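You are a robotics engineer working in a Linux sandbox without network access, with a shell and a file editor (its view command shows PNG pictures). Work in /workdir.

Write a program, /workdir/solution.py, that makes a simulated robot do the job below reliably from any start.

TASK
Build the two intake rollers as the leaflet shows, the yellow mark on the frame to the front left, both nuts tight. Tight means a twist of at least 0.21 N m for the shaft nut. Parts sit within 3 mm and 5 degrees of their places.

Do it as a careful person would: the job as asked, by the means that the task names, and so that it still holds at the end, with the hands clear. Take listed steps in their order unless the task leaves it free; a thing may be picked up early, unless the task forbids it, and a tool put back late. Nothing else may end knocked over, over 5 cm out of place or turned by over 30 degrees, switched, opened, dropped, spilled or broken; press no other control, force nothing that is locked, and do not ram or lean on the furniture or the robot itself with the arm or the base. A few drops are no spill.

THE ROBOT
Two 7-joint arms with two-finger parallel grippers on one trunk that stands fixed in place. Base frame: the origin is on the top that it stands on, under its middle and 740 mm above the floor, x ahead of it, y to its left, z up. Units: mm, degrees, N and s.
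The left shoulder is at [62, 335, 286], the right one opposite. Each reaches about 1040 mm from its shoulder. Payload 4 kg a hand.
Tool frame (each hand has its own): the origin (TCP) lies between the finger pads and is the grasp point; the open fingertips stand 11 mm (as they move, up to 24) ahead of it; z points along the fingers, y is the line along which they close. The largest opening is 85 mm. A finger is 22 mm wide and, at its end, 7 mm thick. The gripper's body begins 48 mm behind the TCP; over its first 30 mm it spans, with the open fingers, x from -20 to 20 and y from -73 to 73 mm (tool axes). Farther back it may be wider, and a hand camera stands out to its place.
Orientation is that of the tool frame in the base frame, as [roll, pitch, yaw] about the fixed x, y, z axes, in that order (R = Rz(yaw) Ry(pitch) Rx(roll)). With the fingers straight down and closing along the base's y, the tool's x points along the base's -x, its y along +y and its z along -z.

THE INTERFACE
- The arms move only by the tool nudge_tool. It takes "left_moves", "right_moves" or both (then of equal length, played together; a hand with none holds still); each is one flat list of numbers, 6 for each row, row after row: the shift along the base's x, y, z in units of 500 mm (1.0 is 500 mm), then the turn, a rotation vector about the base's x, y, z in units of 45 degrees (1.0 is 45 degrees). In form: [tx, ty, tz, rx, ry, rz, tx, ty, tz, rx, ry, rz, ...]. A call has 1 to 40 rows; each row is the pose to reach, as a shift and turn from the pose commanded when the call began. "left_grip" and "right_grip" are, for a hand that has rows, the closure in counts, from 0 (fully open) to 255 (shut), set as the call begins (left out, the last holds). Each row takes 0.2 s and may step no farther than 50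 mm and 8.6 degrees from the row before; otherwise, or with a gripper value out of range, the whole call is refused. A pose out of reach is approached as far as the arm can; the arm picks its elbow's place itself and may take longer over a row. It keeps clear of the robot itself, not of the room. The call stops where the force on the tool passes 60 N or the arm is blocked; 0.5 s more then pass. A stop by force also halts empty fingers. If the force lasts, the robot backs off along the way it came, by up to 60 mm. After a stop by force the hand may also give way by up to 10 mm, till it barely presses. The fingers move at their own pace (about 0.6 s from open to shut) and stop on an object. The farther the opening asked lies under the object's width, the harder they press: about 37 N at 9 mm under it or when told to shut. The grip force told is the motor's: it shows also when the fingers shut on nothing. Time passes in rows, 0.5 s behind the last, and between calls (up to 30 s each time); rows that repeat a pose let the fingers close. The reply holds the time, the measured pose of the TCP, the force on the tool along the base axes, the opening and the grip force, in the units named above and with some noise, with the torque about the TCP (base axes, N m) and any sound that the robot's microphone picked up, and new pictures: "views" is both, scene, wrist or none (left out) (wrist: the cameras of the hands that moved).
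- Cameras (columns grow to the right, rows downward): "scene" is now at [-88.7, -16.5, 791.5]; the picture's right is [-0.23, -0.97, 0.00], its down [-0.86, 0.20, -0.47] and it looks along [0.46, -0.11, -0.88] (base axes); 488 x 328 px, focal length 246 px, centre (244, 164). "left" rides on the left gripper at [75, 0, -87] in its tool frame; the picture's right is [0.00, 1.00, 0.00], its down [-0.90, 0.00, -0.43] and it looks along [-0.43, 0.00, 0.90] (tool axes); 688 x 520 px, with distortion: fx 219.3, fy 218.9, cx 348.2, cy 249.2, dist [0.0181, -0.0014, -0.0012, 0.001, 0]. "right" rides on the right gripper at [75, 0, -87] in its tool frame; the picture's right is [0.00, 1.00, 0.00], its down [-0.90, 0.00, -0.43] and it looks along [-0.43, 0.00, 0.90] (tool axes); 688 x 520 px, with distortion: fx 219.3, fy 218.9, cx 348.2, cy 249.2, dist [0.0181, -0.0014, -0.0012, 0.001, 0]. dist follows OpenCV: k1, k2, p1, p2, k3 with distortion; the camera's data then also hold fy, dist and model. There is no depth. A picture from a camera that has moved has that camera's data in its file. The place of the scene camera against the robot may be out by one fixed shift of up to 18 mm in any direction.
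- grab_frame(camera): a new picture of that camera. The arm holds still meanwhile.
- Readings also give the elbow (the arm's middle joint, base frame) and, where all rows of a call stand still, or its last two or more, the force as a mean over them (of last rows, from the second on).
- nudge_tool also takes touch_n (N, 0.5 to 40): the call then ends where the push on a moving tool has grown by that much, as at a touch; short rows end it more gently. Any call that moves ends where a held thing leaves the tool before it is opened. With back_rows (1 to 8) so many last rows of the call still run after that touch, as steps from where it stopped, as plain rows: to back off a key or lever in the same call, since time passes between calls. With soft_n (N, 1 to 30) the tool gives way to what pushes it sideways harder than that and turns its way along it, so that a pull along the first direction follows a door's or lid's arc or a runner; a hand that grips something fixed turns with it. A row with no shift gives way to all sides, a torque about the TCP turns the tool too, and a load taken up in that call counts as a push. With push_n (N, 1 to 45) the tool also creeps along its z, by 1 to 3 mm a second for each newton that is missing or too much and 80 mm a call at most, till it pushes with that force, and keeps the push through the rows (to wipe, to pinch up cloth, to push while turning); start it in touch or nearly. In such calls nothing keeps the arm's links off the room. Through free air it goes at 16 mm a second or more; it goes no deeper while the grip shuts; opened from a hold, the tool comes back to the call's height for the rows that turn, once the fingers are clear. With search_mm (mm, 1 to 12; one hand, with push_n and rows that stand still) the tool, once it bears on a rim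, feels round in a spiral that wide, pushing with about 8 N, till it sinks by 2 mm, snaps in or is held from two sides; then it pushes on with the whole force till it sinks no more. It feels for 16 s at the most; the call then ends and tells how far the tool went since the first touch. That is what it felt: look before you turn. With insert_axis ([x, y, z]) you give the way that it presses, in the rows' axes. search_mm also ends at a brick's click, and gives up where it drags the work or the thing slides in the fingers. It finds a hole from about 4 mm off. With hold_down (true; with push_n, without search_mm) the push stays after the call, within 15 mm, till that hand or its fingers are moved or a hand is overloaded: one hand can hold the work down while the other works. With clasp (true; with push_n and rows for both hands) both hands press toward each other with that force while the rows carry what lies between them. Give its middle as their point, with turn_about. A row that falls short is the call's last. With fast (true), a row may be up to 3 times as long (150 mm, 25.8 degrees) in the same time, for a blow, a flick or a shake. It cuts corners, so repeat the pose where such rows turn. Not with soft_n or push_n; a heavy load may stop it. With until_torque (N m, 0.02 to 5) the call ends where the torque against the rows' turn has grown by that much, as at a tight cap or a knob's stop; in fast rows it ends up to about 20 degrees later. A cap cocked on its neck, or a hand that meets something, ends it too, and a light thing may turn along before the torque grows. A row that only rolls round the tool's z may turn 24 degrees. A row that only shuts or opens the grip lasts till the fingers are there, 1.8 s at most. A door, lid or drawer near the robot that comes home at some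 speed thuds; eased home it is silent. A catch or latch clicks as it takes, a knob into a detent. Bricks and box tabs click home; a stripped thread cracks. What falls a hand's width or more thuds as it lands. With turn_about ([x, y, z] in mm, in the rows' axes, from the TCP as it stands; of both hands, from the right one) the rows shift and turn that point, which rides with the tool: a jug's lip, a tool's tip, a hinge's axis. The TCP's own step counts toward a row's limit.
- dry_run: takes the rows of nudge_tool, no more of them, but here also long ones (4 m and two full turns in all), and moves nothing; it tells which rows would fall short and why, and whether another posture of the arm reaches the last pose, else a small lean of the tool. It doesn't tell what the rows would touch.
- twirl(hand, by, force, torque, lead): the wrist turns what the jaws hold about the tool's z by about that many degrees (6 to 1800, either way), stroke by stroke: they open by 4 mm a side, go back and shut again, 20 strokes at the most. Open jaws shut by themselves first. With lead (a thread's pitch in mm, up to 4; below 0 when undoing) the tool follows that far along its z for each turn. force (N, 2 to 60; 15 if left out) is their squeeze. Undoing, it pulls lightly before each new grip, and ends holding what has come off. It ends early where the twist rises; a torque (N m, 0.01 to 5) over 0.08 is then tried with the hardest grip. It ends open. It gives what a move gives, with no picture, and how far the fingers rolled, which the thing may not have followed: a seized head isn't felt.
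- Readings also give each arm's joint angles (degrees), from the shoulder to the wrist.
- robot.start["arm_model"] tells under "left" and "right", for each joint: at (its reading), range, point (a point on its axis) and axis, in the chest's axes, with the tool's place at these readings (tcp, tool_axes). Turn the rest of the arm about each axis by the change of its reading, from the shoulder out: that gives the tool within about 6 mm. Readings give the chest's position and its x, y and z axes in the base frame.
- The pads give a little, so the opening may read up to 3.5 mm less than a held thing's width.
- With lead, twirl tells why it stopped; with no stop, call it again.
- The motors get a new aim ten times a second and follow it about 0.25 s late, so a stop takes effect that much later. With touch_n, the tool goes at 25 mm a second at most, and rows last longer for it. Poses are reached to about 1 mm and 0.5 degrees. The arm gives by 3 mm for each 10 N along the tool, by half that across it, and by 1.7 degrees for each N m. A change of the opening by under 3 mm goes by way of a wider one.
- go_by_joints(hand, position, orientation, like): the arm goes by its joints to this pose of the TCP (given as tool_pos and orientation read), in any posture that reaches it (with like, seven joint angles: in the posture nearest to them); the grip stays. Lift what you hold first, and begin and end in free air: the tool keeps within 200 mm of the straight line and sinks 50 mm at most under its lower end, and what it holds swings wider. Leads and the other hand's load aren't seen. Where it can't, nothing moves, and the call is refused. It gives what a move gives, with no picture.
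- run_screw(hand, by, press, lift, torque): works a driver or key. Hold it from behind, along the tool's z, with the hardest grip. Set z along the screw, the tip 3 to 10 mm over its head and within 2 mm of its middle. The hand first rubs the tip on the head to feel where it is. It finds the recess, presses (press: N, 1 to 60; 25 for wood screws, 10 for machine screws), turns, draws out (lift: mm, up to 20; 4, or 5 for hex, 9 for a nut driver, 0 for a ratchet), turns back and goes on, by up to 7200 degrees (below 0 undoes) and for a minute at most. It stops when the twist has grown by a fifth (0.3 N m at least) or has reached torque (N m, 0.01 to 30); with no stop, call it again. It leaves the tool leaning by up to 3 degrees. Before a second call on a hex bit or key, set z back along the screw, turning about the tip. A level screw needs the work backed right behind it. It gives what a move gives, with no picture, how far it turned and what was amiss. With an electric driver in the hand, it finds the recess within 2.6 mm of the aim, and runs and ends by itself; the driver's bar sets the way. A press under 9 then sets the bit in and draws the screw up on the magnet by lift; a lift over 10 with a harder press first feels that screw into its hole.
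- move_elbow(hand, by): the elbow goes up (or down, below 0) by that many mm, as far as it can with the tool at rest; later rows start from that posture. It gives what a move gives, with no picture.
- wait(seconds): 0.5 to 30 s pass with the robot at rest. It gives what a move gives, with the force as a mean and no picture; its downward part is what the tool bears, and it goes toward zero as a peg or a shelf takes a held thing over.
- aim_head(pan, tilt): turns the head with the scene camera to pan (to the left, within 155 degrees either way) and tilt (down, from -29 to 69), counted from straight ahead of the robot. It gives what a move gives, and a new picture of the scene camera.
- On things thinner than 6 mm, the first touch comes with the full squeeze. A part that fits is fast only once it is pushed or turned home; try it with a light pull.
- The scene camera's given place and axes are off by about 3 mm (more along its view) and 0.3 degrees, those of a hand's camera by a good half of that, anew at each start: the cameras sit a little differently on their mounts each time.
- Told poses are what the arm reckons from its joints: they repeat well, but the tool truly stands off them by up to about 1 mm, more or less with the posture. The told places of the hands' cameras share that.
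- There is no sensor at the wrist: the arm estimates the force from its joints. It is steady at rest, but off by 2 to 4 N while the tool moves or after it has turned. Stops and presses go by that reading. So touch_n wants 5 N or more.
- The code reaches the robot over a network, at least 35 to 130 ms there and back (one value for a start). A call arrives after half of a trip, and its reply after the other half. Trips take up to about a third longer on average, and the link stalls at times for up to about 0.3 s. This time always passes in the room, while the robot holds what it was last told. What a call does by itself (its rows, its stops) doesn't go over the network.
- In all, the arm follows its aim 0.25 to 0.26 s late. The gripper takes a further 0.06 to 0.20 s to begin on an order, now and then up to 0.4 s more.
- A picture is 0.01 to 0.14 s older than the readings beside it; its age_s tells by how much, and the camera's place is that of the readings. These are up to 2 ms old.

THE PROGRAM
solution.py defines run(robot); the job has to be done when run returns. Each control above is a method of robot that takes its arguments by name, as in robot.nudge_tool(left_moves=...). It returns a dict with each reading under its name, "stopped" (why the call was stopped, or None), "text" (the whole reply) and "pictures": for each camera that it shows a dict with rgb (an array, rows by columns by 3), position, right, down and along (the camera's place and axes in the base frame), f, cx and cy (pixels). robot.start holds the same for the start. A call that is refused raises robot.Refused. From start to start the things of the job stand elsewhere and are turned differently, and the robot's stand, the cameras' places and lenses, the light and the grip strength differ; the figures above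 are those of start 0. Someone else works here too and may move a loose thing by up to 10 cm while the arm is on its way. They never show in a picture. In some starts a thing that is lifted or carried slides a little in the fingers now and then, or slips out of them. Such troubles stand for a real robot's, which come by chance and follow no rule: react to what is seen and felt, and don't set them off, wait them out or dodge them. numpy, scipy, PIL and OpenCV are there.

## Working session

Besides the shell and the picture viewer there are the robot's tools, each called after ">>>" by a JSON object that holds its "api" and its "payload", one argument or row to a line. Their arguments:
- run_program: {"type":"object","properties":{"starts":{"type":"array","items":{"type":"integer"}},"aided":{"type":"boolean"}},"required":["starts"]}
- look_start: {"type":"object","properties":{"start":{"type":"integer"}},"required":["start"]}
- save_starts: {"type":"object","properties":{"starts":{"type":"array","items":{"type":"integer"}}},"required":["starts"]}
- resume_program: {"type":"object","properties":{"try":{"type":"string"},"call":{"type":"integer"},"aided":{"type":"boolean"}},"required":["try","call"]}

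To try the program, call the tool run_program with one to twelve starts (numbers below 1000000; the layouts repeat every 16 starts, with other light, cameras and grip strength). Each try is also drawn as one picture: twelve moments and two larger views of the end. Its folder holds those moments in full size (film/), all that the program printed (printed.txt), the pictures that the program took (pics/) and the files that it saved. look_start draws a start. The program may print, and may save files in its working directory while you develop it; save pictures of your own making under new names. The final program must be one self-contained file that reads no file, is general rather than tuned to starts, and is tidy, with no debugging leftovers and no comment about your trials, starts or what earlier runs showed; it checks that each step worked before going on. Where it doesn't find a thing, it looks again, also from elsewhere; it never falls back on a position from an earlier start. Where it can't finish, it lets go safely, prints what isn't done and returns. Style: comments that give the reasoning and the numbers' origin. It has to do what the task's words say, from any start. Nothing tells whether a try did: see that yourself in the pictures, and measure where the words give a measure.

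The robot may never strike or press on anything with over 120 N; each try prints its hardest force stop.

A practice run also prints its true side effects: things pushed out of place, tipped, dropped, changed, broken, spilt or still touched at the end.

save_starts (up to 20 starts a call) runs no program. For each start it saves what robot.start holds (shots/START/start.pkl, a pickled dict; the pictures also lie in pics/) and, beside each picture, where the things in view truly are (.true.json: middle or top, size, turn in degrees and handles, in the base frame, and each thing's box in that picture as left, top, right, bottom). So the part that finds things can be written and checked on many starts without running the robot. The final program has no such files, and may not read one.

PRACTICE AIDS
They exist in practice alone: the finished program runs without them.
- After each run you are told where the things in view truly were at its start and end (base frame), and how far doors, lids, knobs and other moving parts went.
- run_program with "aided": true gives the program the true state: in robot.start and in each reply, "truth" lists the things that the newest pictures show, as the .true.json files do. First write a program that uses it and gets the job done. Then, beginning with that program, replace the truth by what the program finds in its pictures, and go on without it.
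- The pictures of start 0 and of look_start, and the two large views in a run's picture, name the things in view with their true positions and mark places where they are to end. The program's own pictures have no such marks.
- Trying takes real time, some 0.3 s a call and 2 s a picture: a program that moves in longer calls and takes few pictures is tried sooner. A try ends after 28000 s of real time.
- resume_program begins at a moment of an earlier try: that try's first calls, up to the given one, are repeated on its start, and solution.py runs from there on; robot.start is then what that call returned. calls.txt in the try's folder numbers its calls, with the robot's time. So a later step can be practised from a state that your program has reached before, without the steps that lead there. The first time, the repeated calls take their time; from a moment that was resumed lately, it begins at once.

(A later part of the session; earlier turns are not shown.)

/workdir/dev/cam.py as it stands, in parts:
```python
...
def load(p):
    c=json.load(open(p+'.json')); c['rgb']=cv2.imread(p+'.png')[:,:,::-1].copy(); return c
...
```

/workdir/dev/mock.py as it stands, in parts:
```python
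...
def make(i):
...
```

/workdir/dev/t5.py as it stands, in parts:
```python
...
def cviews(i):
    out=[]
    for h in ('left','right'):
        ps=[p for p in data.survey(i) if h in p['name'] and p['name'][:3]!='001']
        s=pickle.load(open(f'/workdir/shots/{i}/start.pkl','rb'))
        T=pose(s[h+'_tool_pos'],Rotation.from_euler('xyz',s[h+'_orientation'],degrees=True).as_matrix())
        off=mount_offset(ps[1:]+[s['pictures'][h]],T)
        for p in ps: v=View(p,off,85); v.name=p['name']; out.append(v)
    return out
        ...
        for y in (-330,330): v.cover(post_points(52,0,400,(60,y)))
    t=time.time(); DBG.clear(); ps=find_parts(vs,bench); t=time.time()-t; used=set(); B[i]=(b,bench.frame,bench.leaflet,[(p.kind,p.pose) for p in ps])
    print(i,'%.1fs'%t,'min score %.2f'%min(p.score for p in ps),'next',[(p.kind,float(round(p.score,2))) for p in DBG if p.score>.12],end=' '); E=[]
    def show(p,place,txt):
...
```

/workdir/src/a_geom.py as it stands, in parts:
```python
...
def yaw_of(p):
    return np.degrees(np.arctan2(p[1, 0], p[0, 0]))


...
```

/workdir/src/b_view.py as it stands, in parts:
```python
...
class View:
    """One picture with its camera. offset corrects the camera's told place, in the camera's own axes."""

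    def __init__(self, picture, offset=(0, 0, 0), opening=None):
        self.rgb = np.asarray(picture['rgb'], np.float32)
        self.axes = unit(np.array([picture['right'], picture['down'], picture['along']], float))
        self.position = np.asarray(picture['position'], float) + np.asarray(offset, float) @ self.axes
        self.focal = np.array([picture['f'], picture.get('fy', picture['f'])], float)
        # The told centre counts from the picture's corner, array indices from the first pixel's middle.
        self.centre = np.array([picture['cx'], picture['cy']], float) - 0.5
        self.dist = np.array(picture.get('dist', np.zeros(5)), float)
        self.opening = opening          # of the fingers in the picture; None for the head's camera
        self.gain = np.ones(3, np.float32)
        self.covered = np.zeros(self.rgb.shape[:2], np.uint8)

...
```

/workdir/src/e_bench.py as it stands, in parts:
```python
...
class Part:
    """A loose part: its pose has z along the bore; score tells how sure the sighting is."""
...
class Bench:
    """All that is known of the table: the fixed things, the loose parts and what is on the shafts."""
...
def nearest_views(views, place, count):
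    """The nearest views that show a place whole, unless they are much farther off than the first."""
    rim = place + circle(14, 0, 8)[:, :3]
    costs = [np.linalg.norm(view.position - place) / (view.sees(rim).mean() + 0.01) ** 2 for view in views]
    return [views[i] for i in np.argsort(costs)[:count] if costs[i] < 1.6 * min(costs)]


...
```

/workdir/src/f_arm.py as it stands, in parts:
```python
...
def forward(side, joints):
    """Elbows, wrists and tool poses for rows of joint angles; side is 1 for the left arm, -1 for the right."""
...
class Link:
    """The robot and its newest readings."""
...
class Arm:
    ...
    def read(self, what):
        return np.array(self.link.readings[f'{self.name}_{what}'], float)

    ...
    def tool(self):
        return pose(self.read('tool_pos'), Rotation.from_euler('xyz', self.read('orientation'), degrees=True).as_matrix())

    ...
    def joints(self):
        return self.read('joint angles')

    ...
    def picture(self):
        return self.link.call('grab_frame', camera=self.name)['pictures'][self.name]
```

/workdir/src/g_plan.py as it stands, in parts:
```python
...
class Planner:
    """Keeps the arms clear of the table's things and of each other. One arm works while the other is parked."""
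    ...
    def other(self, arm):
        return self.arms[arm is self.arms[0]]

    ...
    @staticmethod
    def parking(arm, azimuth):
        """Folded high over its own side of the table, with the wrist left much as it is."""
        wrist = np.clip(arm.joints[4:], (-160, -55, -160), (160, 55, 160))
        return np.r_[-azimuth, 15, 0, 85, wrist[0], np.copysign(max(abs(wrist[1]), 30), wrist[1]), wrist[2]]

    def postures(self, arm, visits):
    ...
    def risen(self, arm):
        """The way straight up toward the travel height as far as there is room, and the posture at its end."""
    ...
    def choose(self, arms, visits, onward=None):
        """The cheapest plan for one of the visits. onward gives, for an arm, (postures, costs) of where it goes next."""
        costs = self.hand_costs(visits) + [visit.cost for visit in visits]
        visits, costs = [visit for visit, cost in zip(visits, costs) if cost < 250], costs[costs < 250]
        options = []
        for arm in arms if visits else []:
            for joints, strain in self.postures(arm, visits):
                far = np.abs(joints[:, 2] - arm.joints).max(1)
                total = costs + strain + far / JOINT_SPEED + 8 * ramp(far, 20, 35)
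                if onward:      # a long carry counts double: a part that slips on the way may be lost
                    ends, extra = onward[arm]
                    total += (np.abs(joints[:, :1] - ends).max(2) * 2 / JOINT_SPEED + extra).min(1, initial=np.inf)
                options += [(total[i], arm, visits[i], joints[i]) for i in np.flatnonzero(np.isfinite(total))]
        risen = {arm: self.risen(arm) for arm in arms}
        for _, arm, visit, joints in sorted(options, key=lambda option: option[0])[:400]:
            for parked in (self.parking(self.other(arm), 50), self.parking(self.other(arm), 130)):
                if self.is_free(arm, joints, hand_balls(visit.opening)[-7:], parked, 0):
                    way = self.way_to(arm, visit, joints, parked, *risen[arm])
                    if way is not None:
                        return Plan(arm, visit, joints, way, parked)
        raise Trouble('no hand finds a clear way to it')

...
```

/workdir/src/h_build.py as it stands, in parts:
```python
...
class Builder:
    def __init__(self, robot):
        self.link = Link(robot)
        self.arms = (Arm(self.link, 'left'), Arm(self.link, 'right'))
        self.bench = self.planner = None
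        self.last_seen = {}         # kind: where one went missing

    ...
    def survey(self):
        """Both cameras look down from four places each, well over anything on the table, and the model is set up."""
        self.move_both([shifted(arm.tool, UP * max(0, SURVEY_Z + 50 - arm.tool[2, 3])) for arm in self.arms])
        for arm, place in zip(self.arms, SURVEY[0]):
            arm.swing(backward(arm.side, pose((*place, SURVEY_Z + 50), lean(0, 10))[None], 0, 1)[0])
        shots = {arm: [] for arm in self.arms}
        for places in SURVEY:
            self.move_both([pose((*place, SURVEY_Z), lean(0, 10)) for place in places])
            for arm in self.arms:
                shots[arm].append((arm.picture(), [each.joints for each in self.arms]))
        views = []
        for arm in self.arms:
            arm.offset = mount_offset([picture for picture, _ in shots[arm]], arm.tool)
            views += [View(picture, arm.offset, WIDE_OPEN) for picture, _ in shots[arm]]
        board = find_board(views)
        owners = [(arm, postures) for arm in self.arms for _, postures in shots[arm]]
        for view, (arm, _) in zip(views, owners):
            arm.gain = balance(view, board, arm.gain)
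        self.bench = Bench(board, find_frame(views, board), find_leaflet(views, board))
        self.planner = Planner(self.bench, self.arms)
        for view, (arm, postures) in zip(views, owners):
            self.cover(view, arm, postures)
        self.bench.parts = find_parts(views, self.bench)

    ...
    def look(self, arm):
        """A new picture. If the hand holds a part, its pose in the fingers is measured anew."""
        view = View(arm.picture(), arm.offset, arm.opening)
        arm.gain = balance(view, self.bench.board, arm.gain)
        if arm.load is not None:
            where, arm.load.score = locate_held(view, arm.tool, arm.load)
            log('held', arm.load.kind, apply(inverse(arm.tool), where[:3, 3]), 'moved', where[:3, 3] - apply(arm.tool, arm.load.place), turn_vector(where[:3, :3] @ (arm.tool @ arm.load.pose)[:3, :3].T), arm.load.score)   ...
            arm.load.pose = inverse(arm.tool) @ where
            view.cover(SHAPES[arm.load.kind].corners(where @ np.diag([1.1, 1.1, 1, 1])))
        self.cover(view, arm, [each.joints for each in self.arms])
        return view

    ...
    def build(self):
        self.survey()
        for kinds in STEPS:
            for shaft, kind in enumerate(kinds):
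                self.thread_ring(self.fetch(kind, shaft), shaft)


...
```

```bash
cd /workdir && python3 - <<'E'
import re
s=open('dev/t5.py').read()
s=s.replace("DBG.clear(); ","").replace(",'next',[(p.kind,float(round(p.score,2))) for p in DBG if p.score>.12]","")
open('dev/t5.py','w').write(s)
s=open('src/e_bench.py').read()
s=s.replace('''    """The nearest views that show a place whole, unless they are much farther off than the first."""''','''    """The nearest views that show a place whole, unless they are much farther off than the first. They are all of one
    camera, since the two disagree by a few mm."""''')
s=s.replace('''    return [views[i] for i in np.argsort(costs)[:count] if costs[i] < 1.6 * min(costs)]''','''    near = [views[i] for i in np.argsort(costs) if costs[i] < 1.6 * min(costs)]
    return [view for view in near if (view.focal == near[0].focal).all()][:count]''')
open('src/e_bench.py','w').write(s)
E
python3 - <<'E'
import json
for i in (0,1,2):
  for c in ('left','right'):
    d=json.load(open(f'/workdir/shots/{i}/pics/000_{c}.json')); print({k:d[k] for k in d if k not in('position','right','down','along')})
E
cat dev/cam.py; cat dev/base.py; ls runs runs/005_start1 runs/005_start1/pics | head -80; head -20 runs/005_start1/calls.txt
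```

```text
{'f': 219.3, 'cx': 348.2, 'cy': 249.2, 'fy': 218.9, 'dist': [0.0181, -0.0014, -0.0012, 0.001, 0], 'model': 'radial', 'age_s': 0.102}
{'f': 219.3, 'cx': 348.2, 'cy': 249.2, 'fy': 218.9, 'dist': [0.0181, -0.0014, -0.0012, 0.001, 0], 'model': 'radial', 'age_s': 0.098}
{'f': 219.3, 'cx': 348.2, 'cy': 249.2, 'fy': 218.9, 'dist': [0.0181, -0.0014, -0.0012, 0.001, 0], 'model': 'radial', 'age_s': 0.035}
{'f': 219.3, 'cx': 348.2, 'cy': 249.2, 'fy': 218.9, 'dist': [0.0181, -0.0014, -0.0012, 0.001, 0], 'model': 'radial', 'age_s': 0.041}
{'f': 219.3, 'cx': 348.2, 'cy': 249.2, 'fy': 218.9, 'dist': [0.0181, -0.0014, -0.0012, 0.001, 0], 'model': 'radial', 'age_s': 0.049}
{'f': 219.3, 'cx': 348.2, 'cy': 249.2, 'fy': 218.9, 'dist': [0.0181, -0.0014, -0.0012, 0.001, 0], 'model': 'radial', 'age_s': 0.016}
import json, numpy as np, cv2
def load(p):
    c=json.load(open(p+'.json')); c['rgb']=cv2.imread(p+'.png')[:,:,::-1].copy(); return c
def K(c): return np.array([[c['f'],0,c['cx']],[0,c.get('fy',c['f']),c['cy']],[0,0,1.]]), np.array(c.get('dist',[0]*5),float)
def RR(c): return np.array([c['right'],c['down'],c['along']],float)
def rays(c,uv):
    k,d=K(c); n=cv2.undistortPointsIter(np.array(uv,float).reshape(-1,1,2),k,d,None,None,(3,30,1e-9)).reshape(-1,2)
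    return np.c_[n,np.ones(len(n))]@RR(c)
def onz(c,uv,z):
    r=rays(c,uv); p=np.array(c['position']); return p+r*((z-p[2])/r[:,2:3])
def proj(c,P):
    P=np.asarray(P,float); q=(P-np.array(c['position']))@RR(c).T
    x=q[...,0]/q[...,2]; y=q[...,1]/q[...,2]; k,d=K(c); r2=x*x+y*y
    f=1+d[0]*r2+d[1]*r2*r2+d[4]*r2**3
    xd=x*f+2*d[2]*x*y+d[3]*(r2+2*x*x); yd=y*f+d[2]*(r2+2*y*y)+2*d[3]*x*y
    return np.stack([k[0,0]*xd+k[0,2],k[1,1]*yd+k[1,2]],-1)
def tri(cs,uvs):
    A=np.zeros((3,3)); b=np.zeros(3)
    for c,uv in zip(cs,uvs):
        r=rays(c,[uv])[0]; r/=np.linalg.norm(r); M=np.eye(3)-np.outer(r,r); A+=M; b+=M@np.array(c['position'])
    return np.linalg.solve(A,b)
def plane(c,o,ex,ey,w,h,res):
    u=(np.arange(int(w/res))+.5)*res-w/2; v=(np.arange(int(h/res))+.5)*res-h/2
    P=np.array(o,float)+u[None,:,None]*np.array(ex,float)+v[:,None,None]*np.array(ey,float)
    m=proj(c,P).astype(np.float32)
    return cv2.remap(c['rgb'],m[...,0],m[...,1],cv2.INTER_CUBIC)
import numpy as np, cv2, pickle, time
from scipy.spatial.transform import Rotation as Rot

def unit(v):
    v=np.asarray(v,float); return v/np.linalg.norm(v)
def down(yaw):
    return Rot.from_euler('xyz',[180,0,yaw],degrees=True).as_matrix()
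CAM_P=np.array([75.,0,-87]); 
CAM_R=np.array([[0,1,0],[-0.9035,0,-0.4286],[-0.4286,0,0.9035]]).T
def tool_for_cam(pos,target,updir):
    a=unit(np.array(target,float)-pos); r=unit(np.cross(a,updir)); d=np.cross(a,r)
    R=np.array([r,d,a]).T@CAM_R.T
    return np.array(pos,float)-R@CAM_P,R
class Bot:
    def __init__(s,robot):
        s.r=robot; s.last=robot.start; s.cmd={h:s.pose(h) for h in ('left','right')}
    def pose(s,h):
        return np.array(s.last[h+'_tool_pos'],float), Rot.from_euler('xyz',s.last[h+'_orientation'],degrees=True).as_matrix()
    def call(s,name,**k):
        t=time.time()
        r=getattr(s.r,name)(**k)
        if 'left_tool_pos' in r: s.last=r
        s.dt=time.time()-t
        return r
    def show(s,h,tag=''):
        r=s.last
        print(tag,h,'t',r['clock'],'dt %.1f'%s.dt,r[h+'_tool_pos'],r[h+'_orientation'],'err',np.round(s.pose(h)[0]-s.cmd[h][0],1),np.round(Rot.from_matrix(s.pose(h)[1]@s.cmd[h][1].T).as_rotvec(degrees=True),1),'F',r[h+'_wrist_force'],'T',r[h+'_torque'],'op',r[h+'_opening'],r[h+'_grip_force'],[l for l in r['text'].split('\n') if not l.startswith(('left_','right_','chest','head','clock','left joints','right joints'))])
    def move(s,h,p=None,R=None,grip=None,step=40,hold=0,show=True,astep=8,**k):
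        p0,R0=s.cmd[h]
        d=np.zeros(3) if p is None else np.array(p,float)-p0
        w=np.zeros(3) if R is None else Rot.from_matrix(R@R0.T).as_rotvec(degrees=True)
        return s.rel(h,d,w,grip,step,hold,show,astep,**k)
    def rel(s,h,d=(0,0,0),w=(0,0,0),grip=None,step=40,hold=0,show=True,astep=8,**k):
        d=np.array(d,float); w=np.array(w,float)
        n=int(max(1,np.ceil(np.linalg.norm(d)/step),np.ceil(np.linalg.norm(w)/astep)))
        rows=[np.r_[d/500,w/45]*min(1,(i+1)/n) for i in range(n+hold)]
        k[h+'_moves']=[float(x) for x in np.ravel(rows)]
        if grip is not None: k[h+'_grip']=int(grip)
        r=s.call('nudge_tool',**k)
        p0,R0=s.cmd[h]; f=1
        if r['stopped'] and d@d>0: f=np.clip((s.pose(h)[0]-p0)@d/(d@d),0,1)
        elif r['stopped'] and w@w>0: f=np.clip(Rot.from_matrix(s.pose(h)[1]@R0.T).as_rotvec(degrees=True)@w/(w@w),0,1)
        s.cmd[h]=(p0+f*d,Rot.from_rotvec(f*w,degrees=True).as_matrix()@R0)
        if 'push_n' in k or 'soft_n' in k or 'out of reach' in r['text']: s.cmd[h]=s.pose(h)
        if show: s.show(h,'mv')
        return r
    def pic(s,c):
        r=s.call('grab_frame',camera=c); return r['pictures'][c]
    def q(s,h): return np.array(s.last[h+'_joint angles'],float)
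    def goj(s,h,p,R,show=True,q3=0,sel=None):
        sols=ik(h,p,R,q3)
        if not sols: print('NO IK',h,p); return None
        q=max(sols,key=lambda q:min(margin(q),30)-0.05*np.abs(q-s.q(h)).max()) if sel is None else sols[sel]
        try: r=s.call('go_by_joints',hand=h,position=[float(x) for x in p],orientation=[float(x) for x in Rot.from_matrix(R).as_euler('xyz',degrees=True)],like=[float(x) for x in q])
        except s.r.Refused as e:
            print('REFUSED',e); return None
        s.cmd[h]=(np.array(p,float),R)
        if show: s.show(h,'goj'); print('    asked',np.round(p,1),np.round(q,1),'got',s.q(h))
        return r
def Rz(a): a=np.radians(a); c,s=np.cos(a),np.sin(a); return np.array([[c,-s,0],[s,c,0],[0,0,1]])
def Ry(a): a=np.radians(a); c,s=np.cos(a),np.sin(a); return np.array([[c,0,s],[0,1,0],[-s,0,c]])
def lean(az,th): return Rz(az)@Ry(-th)@np.diag([1.,-1,-1])
LO=np.array([-175,-126,-175,2,-175,-117,-175.]); HI=np.array([175,126,175,145,175,117,175.])
def margin(q): return min((q-LO).min(),(HI-q).min())
def ik(h,p,R,q3=0):
    s=1 if h=='left' else -1
    d=np.array(p,float)-309.5*R[:,2]-[60,330*s,285.9]; L1,L2=420.8,314.3
    c=(d@d-L1*L1-L2*L2)/(2*L1*L2)
    if abs(c)>1: return []
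    q4=np.degrees(np.arccos(c)); w=Rz(s*q3)@[L2*np.sqrt(1-c*c),0,L1+L2*c]; rho=np.hypot(*d[:2])
    if abs(w[1])>rho: return []
    a=np.degrees(np.arctan2(d[1],d[0])-np.arcsin(w[1]/rho))
    q2=np.degrees(np.arctan2(np.sqrt(rho**2-w[1]**2),d[2])-np.arctan2(w[0],w[2]))
    M=(Rz(a)@Ry(q2)@Rz(s*q3)@Ry(q4)).T@R@np.diag([-1.,-1,1]); out=[]
    for f in (1,-1):
        q=np.array([-s*a,q2,q3,q4,s*np.degrees(np.arctan2(f*M[1,2],f*M[0,2])),f*np.degrees(np.arccos(np.clip(M[2,2],-1,1))),s*np.degrees(np.arctan2(f*M[2,1],-f*M[2,0]))])
        if margin(q)>0: out.append(q)
    return out
runs:
002_start1
003_start1
004_start1
005_start1
006_start1
007_start1
008_start1
009_start1
010_start0
010_start2
010_start4
010_start8
011_start1
011_start10
011_start11
011_start12
011_start13
011_start14
011_start15
011_start3
011_start5
011_start6
011_start7
011_start9

runs/005_start1:
calls.txt
film
film.png
pics
printed.txt
solution.py

runs/005_start1/pics:
000_left.json
000_left.png
000_right.json
000_right.png
000_scene.json
000_scene.png
004_left.json
004_left.png
006_left.json
006_left.png
008_left.json
008_left.png
011_left.json
011_left.png
014_left.json
014_left.png
016_left.json
016_left.png
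021_right.json
021_right.png
023_right.json
023_right.png
024_left.json
024_left.png
027_right.json
027_right.png
028_left.json
028_left.png
035_right.json
035_right.png
037_right.json
037_right.png
039_right.json
039_right.png
045_left.json
045_left.png
050_left.json
050_left.png
053_left.json
053_left.png
055_left.json
055_left.png
1 2.1 s nudge_tool
2 11.3 s go_by_joints
3 11.4 s grab_frame
4 12.4 s nudge_tool
5 12.5 s grab_frame
6 13.4 s nudge_tool
7 13.5 s grab_frame
8 14.7 s nudge_tool
9 15.9 s nudge_tool
10 16.0 s grab_frame
11 17.1 s nudge_tool
12 17.3 s grab_frame
13 18.3 s nudge_tool
14 18.4 s grab_frame
15 19.6 s nudge_tool
16 28.5 s go_by_joints
17 28.8 s grab_frame
18 29.9 s nudge_tool
19 30.0 s grab_frame
20 30.1 s grab_frame
```

```bash
cd /workdir && python3 - <<'E'
s=open('src/e_bench.py').read()
s=s.replace("if (view.focal == near[0].focal).all()]","if view.camera == near[0].camera]")
open('src/e_bench.py','w').write(s)
s=open('src/b_view.py').read()
s=s.replace("def __init__(self, picture, offset=(0, 0, 0), opening=None):","def __init__(self, picture, offset=(0, 0, 0), opening=None, camera=None):")
s=s.replace("        self.opening = opening          # of the fingers in the picture; None for the head's camera\n","        self.camera, self.opening = camera, opening         # its name, and the opening of the fingers in the picture\n")
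open('src/b_view.py','w').write(s)
s=open('src/h_build.py').read()
s=s.replace("View(picture, arm.offset, WIDE_OPEN)","View(picture, arm.offset, WIDE_OPEN, arm.name)").replace("View(arm.picture(), arm.offset, arm.opening)","View(arm.picture(), arm.offset, arm.opening, arm.name)")
open('src/h_build.py','w').write(s)
s=open('dev/t5.py').read()
s=s.replace("View(p,off,85)","View(p,off,85,h)")
open('dev/t5.py','w').write(s)
E
cd dev; export OMP_NUM_THREADS=1 OPENBLAS_NUM_THREADS=1; (python3 t5.py "range(8)" > /tmp/a0 2>&1 & python3 t5.py "range(8,16)" > /tmp/a1 2>&1; wait; cat /tmp/a0 /tmp/a1)
```

```text
0 7.1s min score 0.74  med err 2.1
1 7.1s min score 0.67  med err 1.7
2 7.3s min score 0.54 
   OFF short [ 560. -322.   11.] [-1.08  0.74 -0.6 ] 90 25 [0.75 0.74]
   OFF long [323. 438.  13.] [-2.67  0.43  2.65] 0 20 [0.45 0.68] med err 1.8
3 6.7s min score 0.69 
   OFF nut [425. 440.  19.] [ 1.38 -1.44  4.66] 0 20 [0.39 0.87] med err 1.6
4 7.0s min score 0.59  med err 1.9
5 6.9s min score 0.67 
   OFF short [800.  83.  18.] [-1.99  5.17  0.35] 0 0 [0.72 0.84] med err 2.4
6 6.9s min score 0.63  med err 1.2
7 7.3s min score 0.68  med err 1.2
8 7.3s min score 0.57 
   OFF nut [425. 240.  19.] [-2.11  1.01  3.95] 0 15 [0.84 0.84] med err 2.7
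9 7.3s min score 0.57 
   OFF long [ 418. -195.   24.] [-3.37 -3.84  4.08] 0 24 [0.45 0.76] med err 1.4
10 7.4s min score 0.64 
   OFF short [589. 306.   6.] [ 0.86 -2.6   5.47] 0 38 [0.71 0.82] med err 1.1
11 7.7s min score 0.69 
   OFF short [733. -16.   6.] [-3.16  1.8   6.15] 0 44 [0.75 0.69] med err 1.1
12 7.0s min score 0.61  med err 0.9
13 7.2s min score 0.67 
   OFF short [355. 433.  12.] [-0.13 -0.21  0.68] 41 57 [0.81 0.9 ] med err 1.3
   FALSE short [685.63 121.28   6.35] [0.64 0.88]
14 7.7s min score 0.66  med err 1.6
15 7.0s min score 0.74  med err 1.1
```

```bash
cd /workdir/dev; export OMP_NUM_THREADS=1 OPENBLAS_NUM_THREADS=1; cat > /tmp/pk.py <<'E'
import sys; sys.path.insert(0,'/workdir/dev')
from mock import *
for i in (2,11):
    m,b=make(i)
    try: b.build()
    except Trouble as e:
        print(e,[len(x) for x in b.bench.stacks])
        for a in b.arms: print(a.name,a.joints.round(),a.tool[:3,3].round(),a.tool[:3,2].round(2), forward(a.side,a.joints)[0].round(),forward(a.side,a.joints)[1].round(),b.planner.risen(a)[1].round())
        tb=sys.exc_info()[2]
        while tb.tb_next: tb=tb.tb_next
        print(tb.tb_frame.f_locals['posture'])
        print(b.bench.leaflet[:2,3],yaw_of(b.bench.leaflet))
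E
python3 /tmp/pk.py
```

```text
the left arm finds no way to its rest [4, 3]
left [-130.   15.    0.   85.   49.   52. -105.] [-452.  656.  447.] [-0.79  0.02 -0.62] [[-10. 413. 692.]] [[-209.  651.  638.]] [-130.   15.    0.   85.   49.   52. -105.]
right [  78.   58.   -0.   39. -142.  -77.   95.] [394. 322. 228.] [ 0.62 -0.   -0.79] [[136.  17. 511.]] [[203. 322. 472.]] [  78.   58.   -0.   39. -142.  -77.   95.]
[ -50.     15.      0.     85.     48.73   51.74 -104.52]
[184.1    5.44] 2.785686688834502
the right arm finds no way to its rest [5, 5]
left [ 80.  52.  35.  51. 130. -87. -88.] [ 194. -310.  228.] [-0.34 -0.2  -0.92] [[116.   4. 545.]] [[ 301. -249.  512.]] [ 80.  52.  35.  51. 130. -87. -88.]
right [-130.   15.    0.   85. -147.  -55.   52.] [-403. -668.  397.] [-0.63 -0.06 -0.78] [[ -10. -413.  692.]] [[-209. -651.  638.]] [-130.   15.    0.   85. -147.  -55.   52.]
[ -50.     15.      0.     85.   -147.13  -55.     51.76]
[272.69 230.2 ] -57.75187475736859
```

```bash
cd /workdir && python3 - <<'E'
s=open('src/g_plan.py').read()
s=s.replace("""            for parked in (self.parking(self.other(arm), 50), self.parking(self.other(arm), 130)):
""","""            for parked in self.rests(self.other(arm)):
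""")
s=s.replace('''    def parking(arm, azimuth):
        """Folded high over its own side of the table, with the wrist left much as it is."""
        wrist = np.clip(arm.joints[4:], (-160, -55, -160), (160, 55, 160))
        return np.r_[-azimuth, 15, 0, 85, wrist[0], np.copysign(max(abs(wrist[1]), 30), wrist[1]), wrist[2]]
''','''    def rests(arm):
        """Folded high over its own side of the table or swung back, the nearer first. The wrist stays much as it is."""
        wrist = np.clip(arm.joints[4:], (-160, -55, -160), (160, 55, 160))
        wrist[1] = np.copysign(max(abs(wrist[1]), 30), wrist[1])
        return [np.r_[first, 15, 0, 85, wrist] for first in sorted((-50, -130), key=lambda q: abs(q - arm.joints[0]))]
''')
open('src/g_plan.py','w').write(s)
E
cat > dev/tail.py <<'E'


# ---- development wrapper ----
import pickle, time, traceback, base64, zlib
np.set_printoptions(precision=1, suppress=True, linewidth=250)
_N = [CALL0]
def _fmt(a):
    if isinstance(a, (float, np.floating)): return '%.2f' % a
    if isinstance(a, np.ndarray): return '[' + ' '.join('%.1f' % x for x in a.ravel()) + ']'
    if isinstance(a, (list, tuple)): return '(' + ' '.join(_fmt(x) for x in a) + ')'
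    return str(a)
def log(*a):
    with open('log.txt', 'a') as f: f.write(' '.join(_fmt(x) for x in a) + '\n')
_call = Link.call
def _logged(self, control, **k):
    _N[0] += 1
    try:
        r = _call(self, control, **k)
    except Trouble as e:
        log('#%d' % _N[0], 'REFUSED', control, e); _N[0] -= REFUSED_UNCOUNTED
        with open('replies.pkl', 'ab') as f: pickle.dump((control, k, str(e)), f)
        raise
    h = k.get('hand') or k.get('camera') or ('left' if 'left_moves' in k else 'right')
    with open('replies.pkl', 'ab') as f: pickle.dump((control, k, {a: b for a, b in r.items() if a != 'pictures'}), f)
    extra = [l for l in r['text'].split('\n') if l and not l.startswith(('left_', 'right_', 'chest', 'head', 'clock', 'left joints', 'right joints'))]
    if control == 'grab_frame' or h == 'scene': log('#%d' % _N[0], 'pic', h)
    else:
        rows = np.reshape(k.get(h + '_moves', np.zeros(6)), (-1, 6)) * (500, 500, 500, 45, 45, 45)
        log('#%d' % _N[0], 't%.0f' % r['clock'], control[:5], h, *((len(rows), rows[-1]) if control == 'nudge_tool' else ()), {a: b for a, b in k.items() if a not in ('hand', 'position', 'orientation', 'like') and 'moves' not in a} or '', '->', np.array(r[h + '_tool_pos']), 'F', np.array(r[h + '_wrist_force']), 'op', r[h + '_opening'], *((np.array(r[h + '_joint angles']) - k['like'],) if 'like' in k else ()), *extra)
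    if 'truth' in r and r['truth']:
        with open('truth.pkl', 'ab') as f: pickle.dump((_N[0], r['truth']), f)
    return r
Link.call = _logged
def _part(p): return None if p is None else dict(vars(p))
def _unpart(d):
    if d is None: return None
    p = Part(d['kind'], d['pose']); vars(p).update(d); return p
def checkpoint(self):
    b = self.bench
    state = dict(bench={k: v for k, v in vars(b).items() if k != 'parts'}, parts=[_part(p) for p in b.parts], arms=[(a.offset, a.gain, _part(a.load)) for a in self.arms])
    with open('states.pkl', 'ab') as f: pickle.dump((_N[0], state), f)
    log('== checkpoint', _N[0], [len(s) for s in b.stacks], 'clock', self.link.readings['clock'], 'real %.0f' % (time.time() - _T0[0]))
    if sum(len(s) for s in b.stacks) >= LIMIT: raise SystemError('limit')
_T0 = [0]
def _restore(self):
    s = pickle.loads(zlib.decompress(base64.b64decode(STATE)))
    self.bench = Bench(None, None, None); vars(self.bench).update(s['bench']); self.bench.parts = [_unpart(p) for p in s['parts']]
    self.planner = Planner(self.bench, self.arms)
    for a, (o, g, l) in zip(self.arms, s['arms']): a.offset, a.gain, a.load = o, g, _unpart(l)
if STATE: Builder.survey = _restore
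_run = run
def run(robot):
    _T0[0] = time.time()
    with open('replies.pkl', 'ab') as f: pickle.dump(('start', {}, {a: b for a, b in robot.start.items() if a != 'pictures'}), f)
    try:
        (experiment if 'experiment' in globals() else _run)(robot)
    except Exception as e:
        log(traceback.format_exc()); print('EXC', repr(e)[:200])
    log('== end', _N[0], 'real %.0f' % (time.time() - _T0[0]))
E
cat > dev/build.py <<'E'
"""build.py final | [limit=N] [resume=TRY:CALL] [exp=file]"""
import sys,glob,pickle,base64,zlib
a=dict(x.split('=') for x in sys.argv[1:] if '=' in x)
src=''.join(open(f).read() for f in sorted(glob.glob('/workdir/src/*.py')))
def loads(p):
    out=[]
    with open(p,'rb') as f:
        while True:
            try: out.append(pickle.load(f))
            except EOFError: return out
if __name__=='__main__':
  if 'final' in sys.argv: src=''.join(l for l in src.splitlines(True) if not l.rstrip().endswith('# DEV'))
  else:
    state=None; call=0
    if 'resume' in a:
        t,call=a['resume'].split(':'); call=int(call)
        n,s=[x for x in loads(f'/workdir/runs/{t}/states.pkl') if x[0]<=call][-1]; print('state of call',n)
        state=base64.b64encode(zlib.compress(pickle.dumps(s))).decode()
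    src+=f"\nLIMIT={a.get('limit',99)}\nCALL0={call}\nREFUSED_UNCOUNTED=0\nSTATE={state!r}\n"+open('/workdir/dev/tail.py').read()
    if 'exp' in a: src+=open(a['exp']).read()
  compile(src,'solution.py','exec'); open('/workdir/solution.py','w').write(src); print(len(src.splitlines()),'lines')
E
python3 - <<'E'
s=open('/workdir/src/h_build.py').read()
s=s.replace("""            for shaft, kind in enumerate(kinds):
""","""            for shaft, kind in enumerate(kinds):
                checkpoint(self)  # DEV
""")
open('/workdir/src/h_build.py','w').write(s)
E
python3 dev/build.py limit=4
```

```text
1745 lines
```

>>> {"api": "run_program", "payload": {
  "starts": [0,1,2,3]
}}

```text
start 0: the program ran to its end; ended at 49 s after 24 calls; force stops 0; side effects: none; picture: runs/012_start0/film.png
truly, at the start (base frame, mm): long spacer middle [500.0, -262.0, 11.0], turned 45.0 degrees; green intake wheel middle [553.0, -115.0, 21.0], turned -72.0 degrees; short spacer middle [162.0, -113.0, 6.0], turned -4.0 degrees; orange intake wheel middle [801.0, 183.0, 19.0], turned -130.0 degrees; short spacer middle [437.0, 145.0, 12.0], turned 51.0 degrees; green intake wheel middle [538.0, 217.0, 21.0], turned -111.0 degrees; short spacer middle [173.0, -190.0, 18.0], turned -107.0 degrees; short spacer middle [568.0, 66.0, 18.0], turned -87.0 degrees; orange intake wheel middle [332.0, -368.0, 21.0], turned -171.0 degrees; short spacer middle [252.0, -384.0, 18.0], turned -139.0 degrees; green intake wheel middle [488.0, -164.0, 21.0], turned 68.0 degrees; short spacer middle [723.0, 350.0, 6.0], turned -34.0 degrees; orange intake wheel middle [657.0, -56.0, 21.0], turned 144.0 degrees; long spacer middle [754.0, 256.0, 13.0], turned 97.0 degrees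; side plate middle [198.0, -290.0, 26.0], turned 135.0 degrees; shaft nut middle [647.0, 258.0, 19.0], turned 45.0 degrees
truly, at the end (base frame, mm): long spacer middle [500.0, -262.0, 11.0], turned 45.0 degrees; green intake wheel middle [553.0, -115.0, 21.0], turned -72.0 degrees; short spacer middle [162.0, -113.0, 6.0], turned -4.0 degrees; orange intake wheel middle [801.0, 183.0, 19.0], turned -130.0 degrees; short spacer middle [437.0, 145.0, 12.0], turned 51.0 degrees; green intake wheel middle [538.0, 217.0, 21.0], turned -111.0 degrees; short spacer middle [173.0, -190.0, 18.0], turned -107.0 degrees; orange intake wheel middle [332.0, -368.0, 21.0], turned -171.0 degrees; short spacer middle [252.0, -384.0, 18.0], turned -139.0 degrees; green intake wheel middle [488.0, -164.0, 21.0], turned 68.0 degrees; short spacer middle [723.0, 350.0, 6.0], turned -34.0 degrees; orange intake wheel middle [657.0, -56.0, 21.0], turned 144.0 degrees; long spacer middle [815.0, 237.0, 13.0], turned 97.0 degrees; side plate middle [198.0, -290.0, 26.0], turned 135.0 degrees; shaft nut middle [647.0, 258.0, 19.0], turned 45.0 degrees; shaft nut middle [685.0, 218.0, 19.0], turned -144.0 degrees
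EXC Trouble('the fingers did not close on the part')

start 1: the program ran to its end; ended at 142 s after 72 calls; force stops 0; side effects: ir green b3 is still touched; picture: runs/012_start1/film.png
truly, at the start (base frame, mm): long spacer middle [570.0, 99.0, 24.0], turned 19.0 degrees; green intake wheel middle [420.0, -75.0, 21.0], turned 107.0 degrees; short spacer middle [644.0, 215.0, 18.0], turned -24.0 degrees; orange intake wheel middle [582.0, 419.0, 21.0], turned 140.0 degrees; short spacer middle [697.0, 379.0, 6.0], turned 54.0 degrees; green intake wheel middle [475.0, 539.0, 10.0], turned -94.0 degrees; short spacer middle [634.0, 27.0, 18.0], turned -48.0 degrees; short spacer middle [645.0, 153.0, 18.0], turned -44.0 degrees; orange intake wheel middle [654.0, -68.0, 21.0], turned -111.0 degrees; short spacer middle [477.0, -173.0, 18.0], turned 16.0 degrees; green intake wheel middle [679.0, -203.0, 17.0], turned 147.0 degrees; short spacer middle [349.0, 257.0, 6.0], turned -116.0 degrees; orange intake wheel middle [603.0, 320.0, 21.0], turned 63.0 degrees; long spacer middle [331.0, 300.0, 11.0], turned 91.0 degrees; side plate middle [495.0, -265.0, 26.0], turned -180.0 degrees; shaft nut middle [406.0, 449.0, 19.0], turned -165.0 degrees
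truly, at the end (base frame, mm): long spacer middle [495.0, 35.0, 41.0], turned 31.0 degrees; green intake wheel middle [420.0, -75.0, 21.0], turned 107.0 degrees; short spacer middle [644.0, 215.0, 18.0], turned -24.0 degrees; orange intake wheel middle [582.0, 419.0, 21.0], turned 140.0 degrees; short spacer middle [697.0, 379.0, 6.0], turned 54.0 degrees; green intake wheel middle [475.0, 539.0, 10.0], turned -94.0 degrees; short spacer middle [495.0, 145.0, 35.0], turned -24.0 degrees; short spacer middle [645.0, 153.0, 18.0], turned -44.0 degrees; orange intake wheel middle [654.0, -68.0, 21.0], turned -111.0 degrees; short spacer middle [477.0, -173.0, 18.0], turned 16.0 degrees; green intake wheel middle [495.0, 35.0, 156.0], turned 180.0 degrees; short spacer middle [349.0, 257.0, 6.0], turned -116.0 degrees; orange intake wheel middle [603.0, 320.0, 21.0], turned 63.0 degrees; long spacer middle [331.0, 300.0, 11.0], turned 91.0 degrees; side plate middle [495.0, -265.0, 26.0], turned -180.0 degrees; shaft nut middle [406.0, 449.0, 19.0], turned -164.0 degrees
EXC Trouble('the ring does not go onto the hexagon')

start 2: the program ran to its end; ended at 104 s after 46 calls; force stops 0; side effects: none; picture: runs/012_start2/film.png
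truly, at the start (base frame, mm): long spacer middle [466.0, -324.0, 13.0], turned -179.0 degrees; green intake wheel middle [518.0, -78.0, 21.0], turned 176.0 degrees; short spacer middle [560.0, -322.0, 11.0], turned -3.0 degrees; orange intake wheel middle [390.0, 533.0, 10.0], turned -92.0 degrees; short spacer middle [534.0, 319.0, 18.0], turned -167.0 degrees; green intake wheel middle [398.0, 322.0, 21.0], turned -117.0 degrees; short spacer middle [679.0, 228.0, 6.0], turned -36.0 degrees; short spacer middle [549.0, 227.0, 18.0], turned 14.0 degrees; orange intake wheel middle [625.0, -2.0, 21.0], turned -43.0 degrees; short spacer middle [674.0, -110.0, 12.0], turned -81.0 degrees; green intake wheel middle [377.0, -175.0, 21.0], turned 55.0 degrees; short spacer middle [450.0, 213.0, 18.0], turned 108.0 degrees; orange intake wheel middle [675.0, 395.0, 18.0], turned -140.0 degrees; long spacer middle [323.0, 438.0, 13.0], turned -145.0 degrees; side plate middle [495.0, -265.0, 26.0], turned -180.0 degrees; shaft nut middle [417.0, 457.0, 19.0], turned -143.0 degrees
truly, at the end (base frame, mm): long spacer middle [466.0, -324.0, 13.0], turned -179.0 degrees; green intake wheel middle [518.0, -78.0, 21.0], turned 176.0 degrees; short spacer middle [560.0, -322.0, 11.0], turned -3.0 degrees; orange intake wheel middle [390.0, 533.0, 10.0], turned -92.0 degrees; green intake wheel middle [398.0, 322.0, 21.0], turned -117.0 degrees; short spacer middle [679.0, 228.0, 6.0], turned -36.0 degrees; short spacer middle [526.0, 276.0, 18.0], turned 13.0 degrees; orange intake wheel middle [625.0, -2.0, 21.0], turned -43.0 degrees; short spacer middle [674.0, -110.0, 12.0], turned -81.0 degrees; green intake wheel middle [377.0, -175.0, 21.0], turned 55.0 degrees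; short spacer middle [450.0, 213.0, 18.0], turned 108.0 degrees; orange intake wheel middle [675.0, 395.0, 18.0], turned -140.0 degrees; long spacer middle [495.0, 35.0, 41.0], turned -150.0 degrees; side plate middle [495.0, -265.0, 26.0], turned -180.0 degrees; intake kit board middle [515.0, 90.0, 11.0], turned 90.0 degrees; intake frame middle [495.0, 90.0, 90.0], turned 90.0 degrees
EXC Trouble('the fingers did not close on the part')

start 3: the program ran to its end; ended at 140 s after 72 calls; force stops 0; side effects: ir green a1 is still touched; picture: runs/012_start3/film.png
truly, at the start (base frame, mm): long spacer middle [679.0, -60.0, 13.0], turned -34.0 degrees; green intake wheel middle [420.0, -75.0, 21.0], turned 107.0 degrees; short spacer middle [550.0, -170.0, 18.0], turned 14.0 degrees; orange intake wheel middle [464.0, 270.0, 21.0], turned 32.0 degrees; short spacer middle [351.0, 445.0, 6.0], turned 79.0 degrees; green intake wheel middle [320.0, 374.0, 10.0], turned 2.0 degrees; short spacer middle [570.0, 152.0, 18.0], turned -71.0 degrees; short spacer middle [581.0, 84.0, 18.0], turned -127.0 degrees; orange intake wheel middle [469.0, -361.0, 10.0], turned 100.0 degrees; short spacer middle [639.0, 115.0, 18.0], turned 13.0 degrees; green intake wheel middle [632.0, -234.0, 21.0], turned 125.0 degrees; short spacer middle [317.0, 527.0, 6.0], turned 104.0 degrees; orange intake wheel middle [556.0, 374.0, 21.0], turned -102.0 degrees; long spacer middle [632.0, 219.0, 24.0], turned -67.0 degrees; side plate middle [495.0, -265.0, 26.0], turned 180.0 degrees; shaft nut middle [425.0, 440.0, 19.0], turned 90.0 degrees
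truly, at the end (base frame, mm): long spacer middle [495.0, 35.0, 41.0], turned -8.0 degrees; green intake wheel middle [495.0, 35.0, 156.0], turned 120.0 degrees; short spacer middle [495.0, 145.0, 35.0], turned 63.0 degrees; orange intake wheel middle [464.0, 270.0, 21.0], turned 32.0 degrees; short spacer middle [351.0, 445.0, 6.0], turned 79.0 degrees; green intake wheel middle [320.0, 374.0, 10.0], turned 2.0 degrees; short spacer middle [570.0, 152.0, 18.0], turned -71.0 degrees; short spacer middle [581.0, 84.0, 18.0], turned -127.0 degrees; orange intake wheel middle [469.0, -361.0, 10.0], turned 100.0 degrees; short spacer middle [639.0, 115.0, 18.0], turned 13.0 degrees; green intake wheel middle [632.0, -234.0, 21.0], turned 125.0 degrees; short spacer middle [317.0, 527.0, 6.0], turned 104.0 degrees; orange intake wheel middle [556.0, 374.0, 21.0], turned -102.0 degrees; long spacer middle [632.0, 219.0, 24.0], turned -67.0 degrees; side plate middle [495.0, -265.0, 26.0], turned -180.0 degrees; shaft nut middle [425.0, 440.0, 19.0], turned 90.0 degrees
EXC Trouble('the ring does not go onto the hexagon')
```

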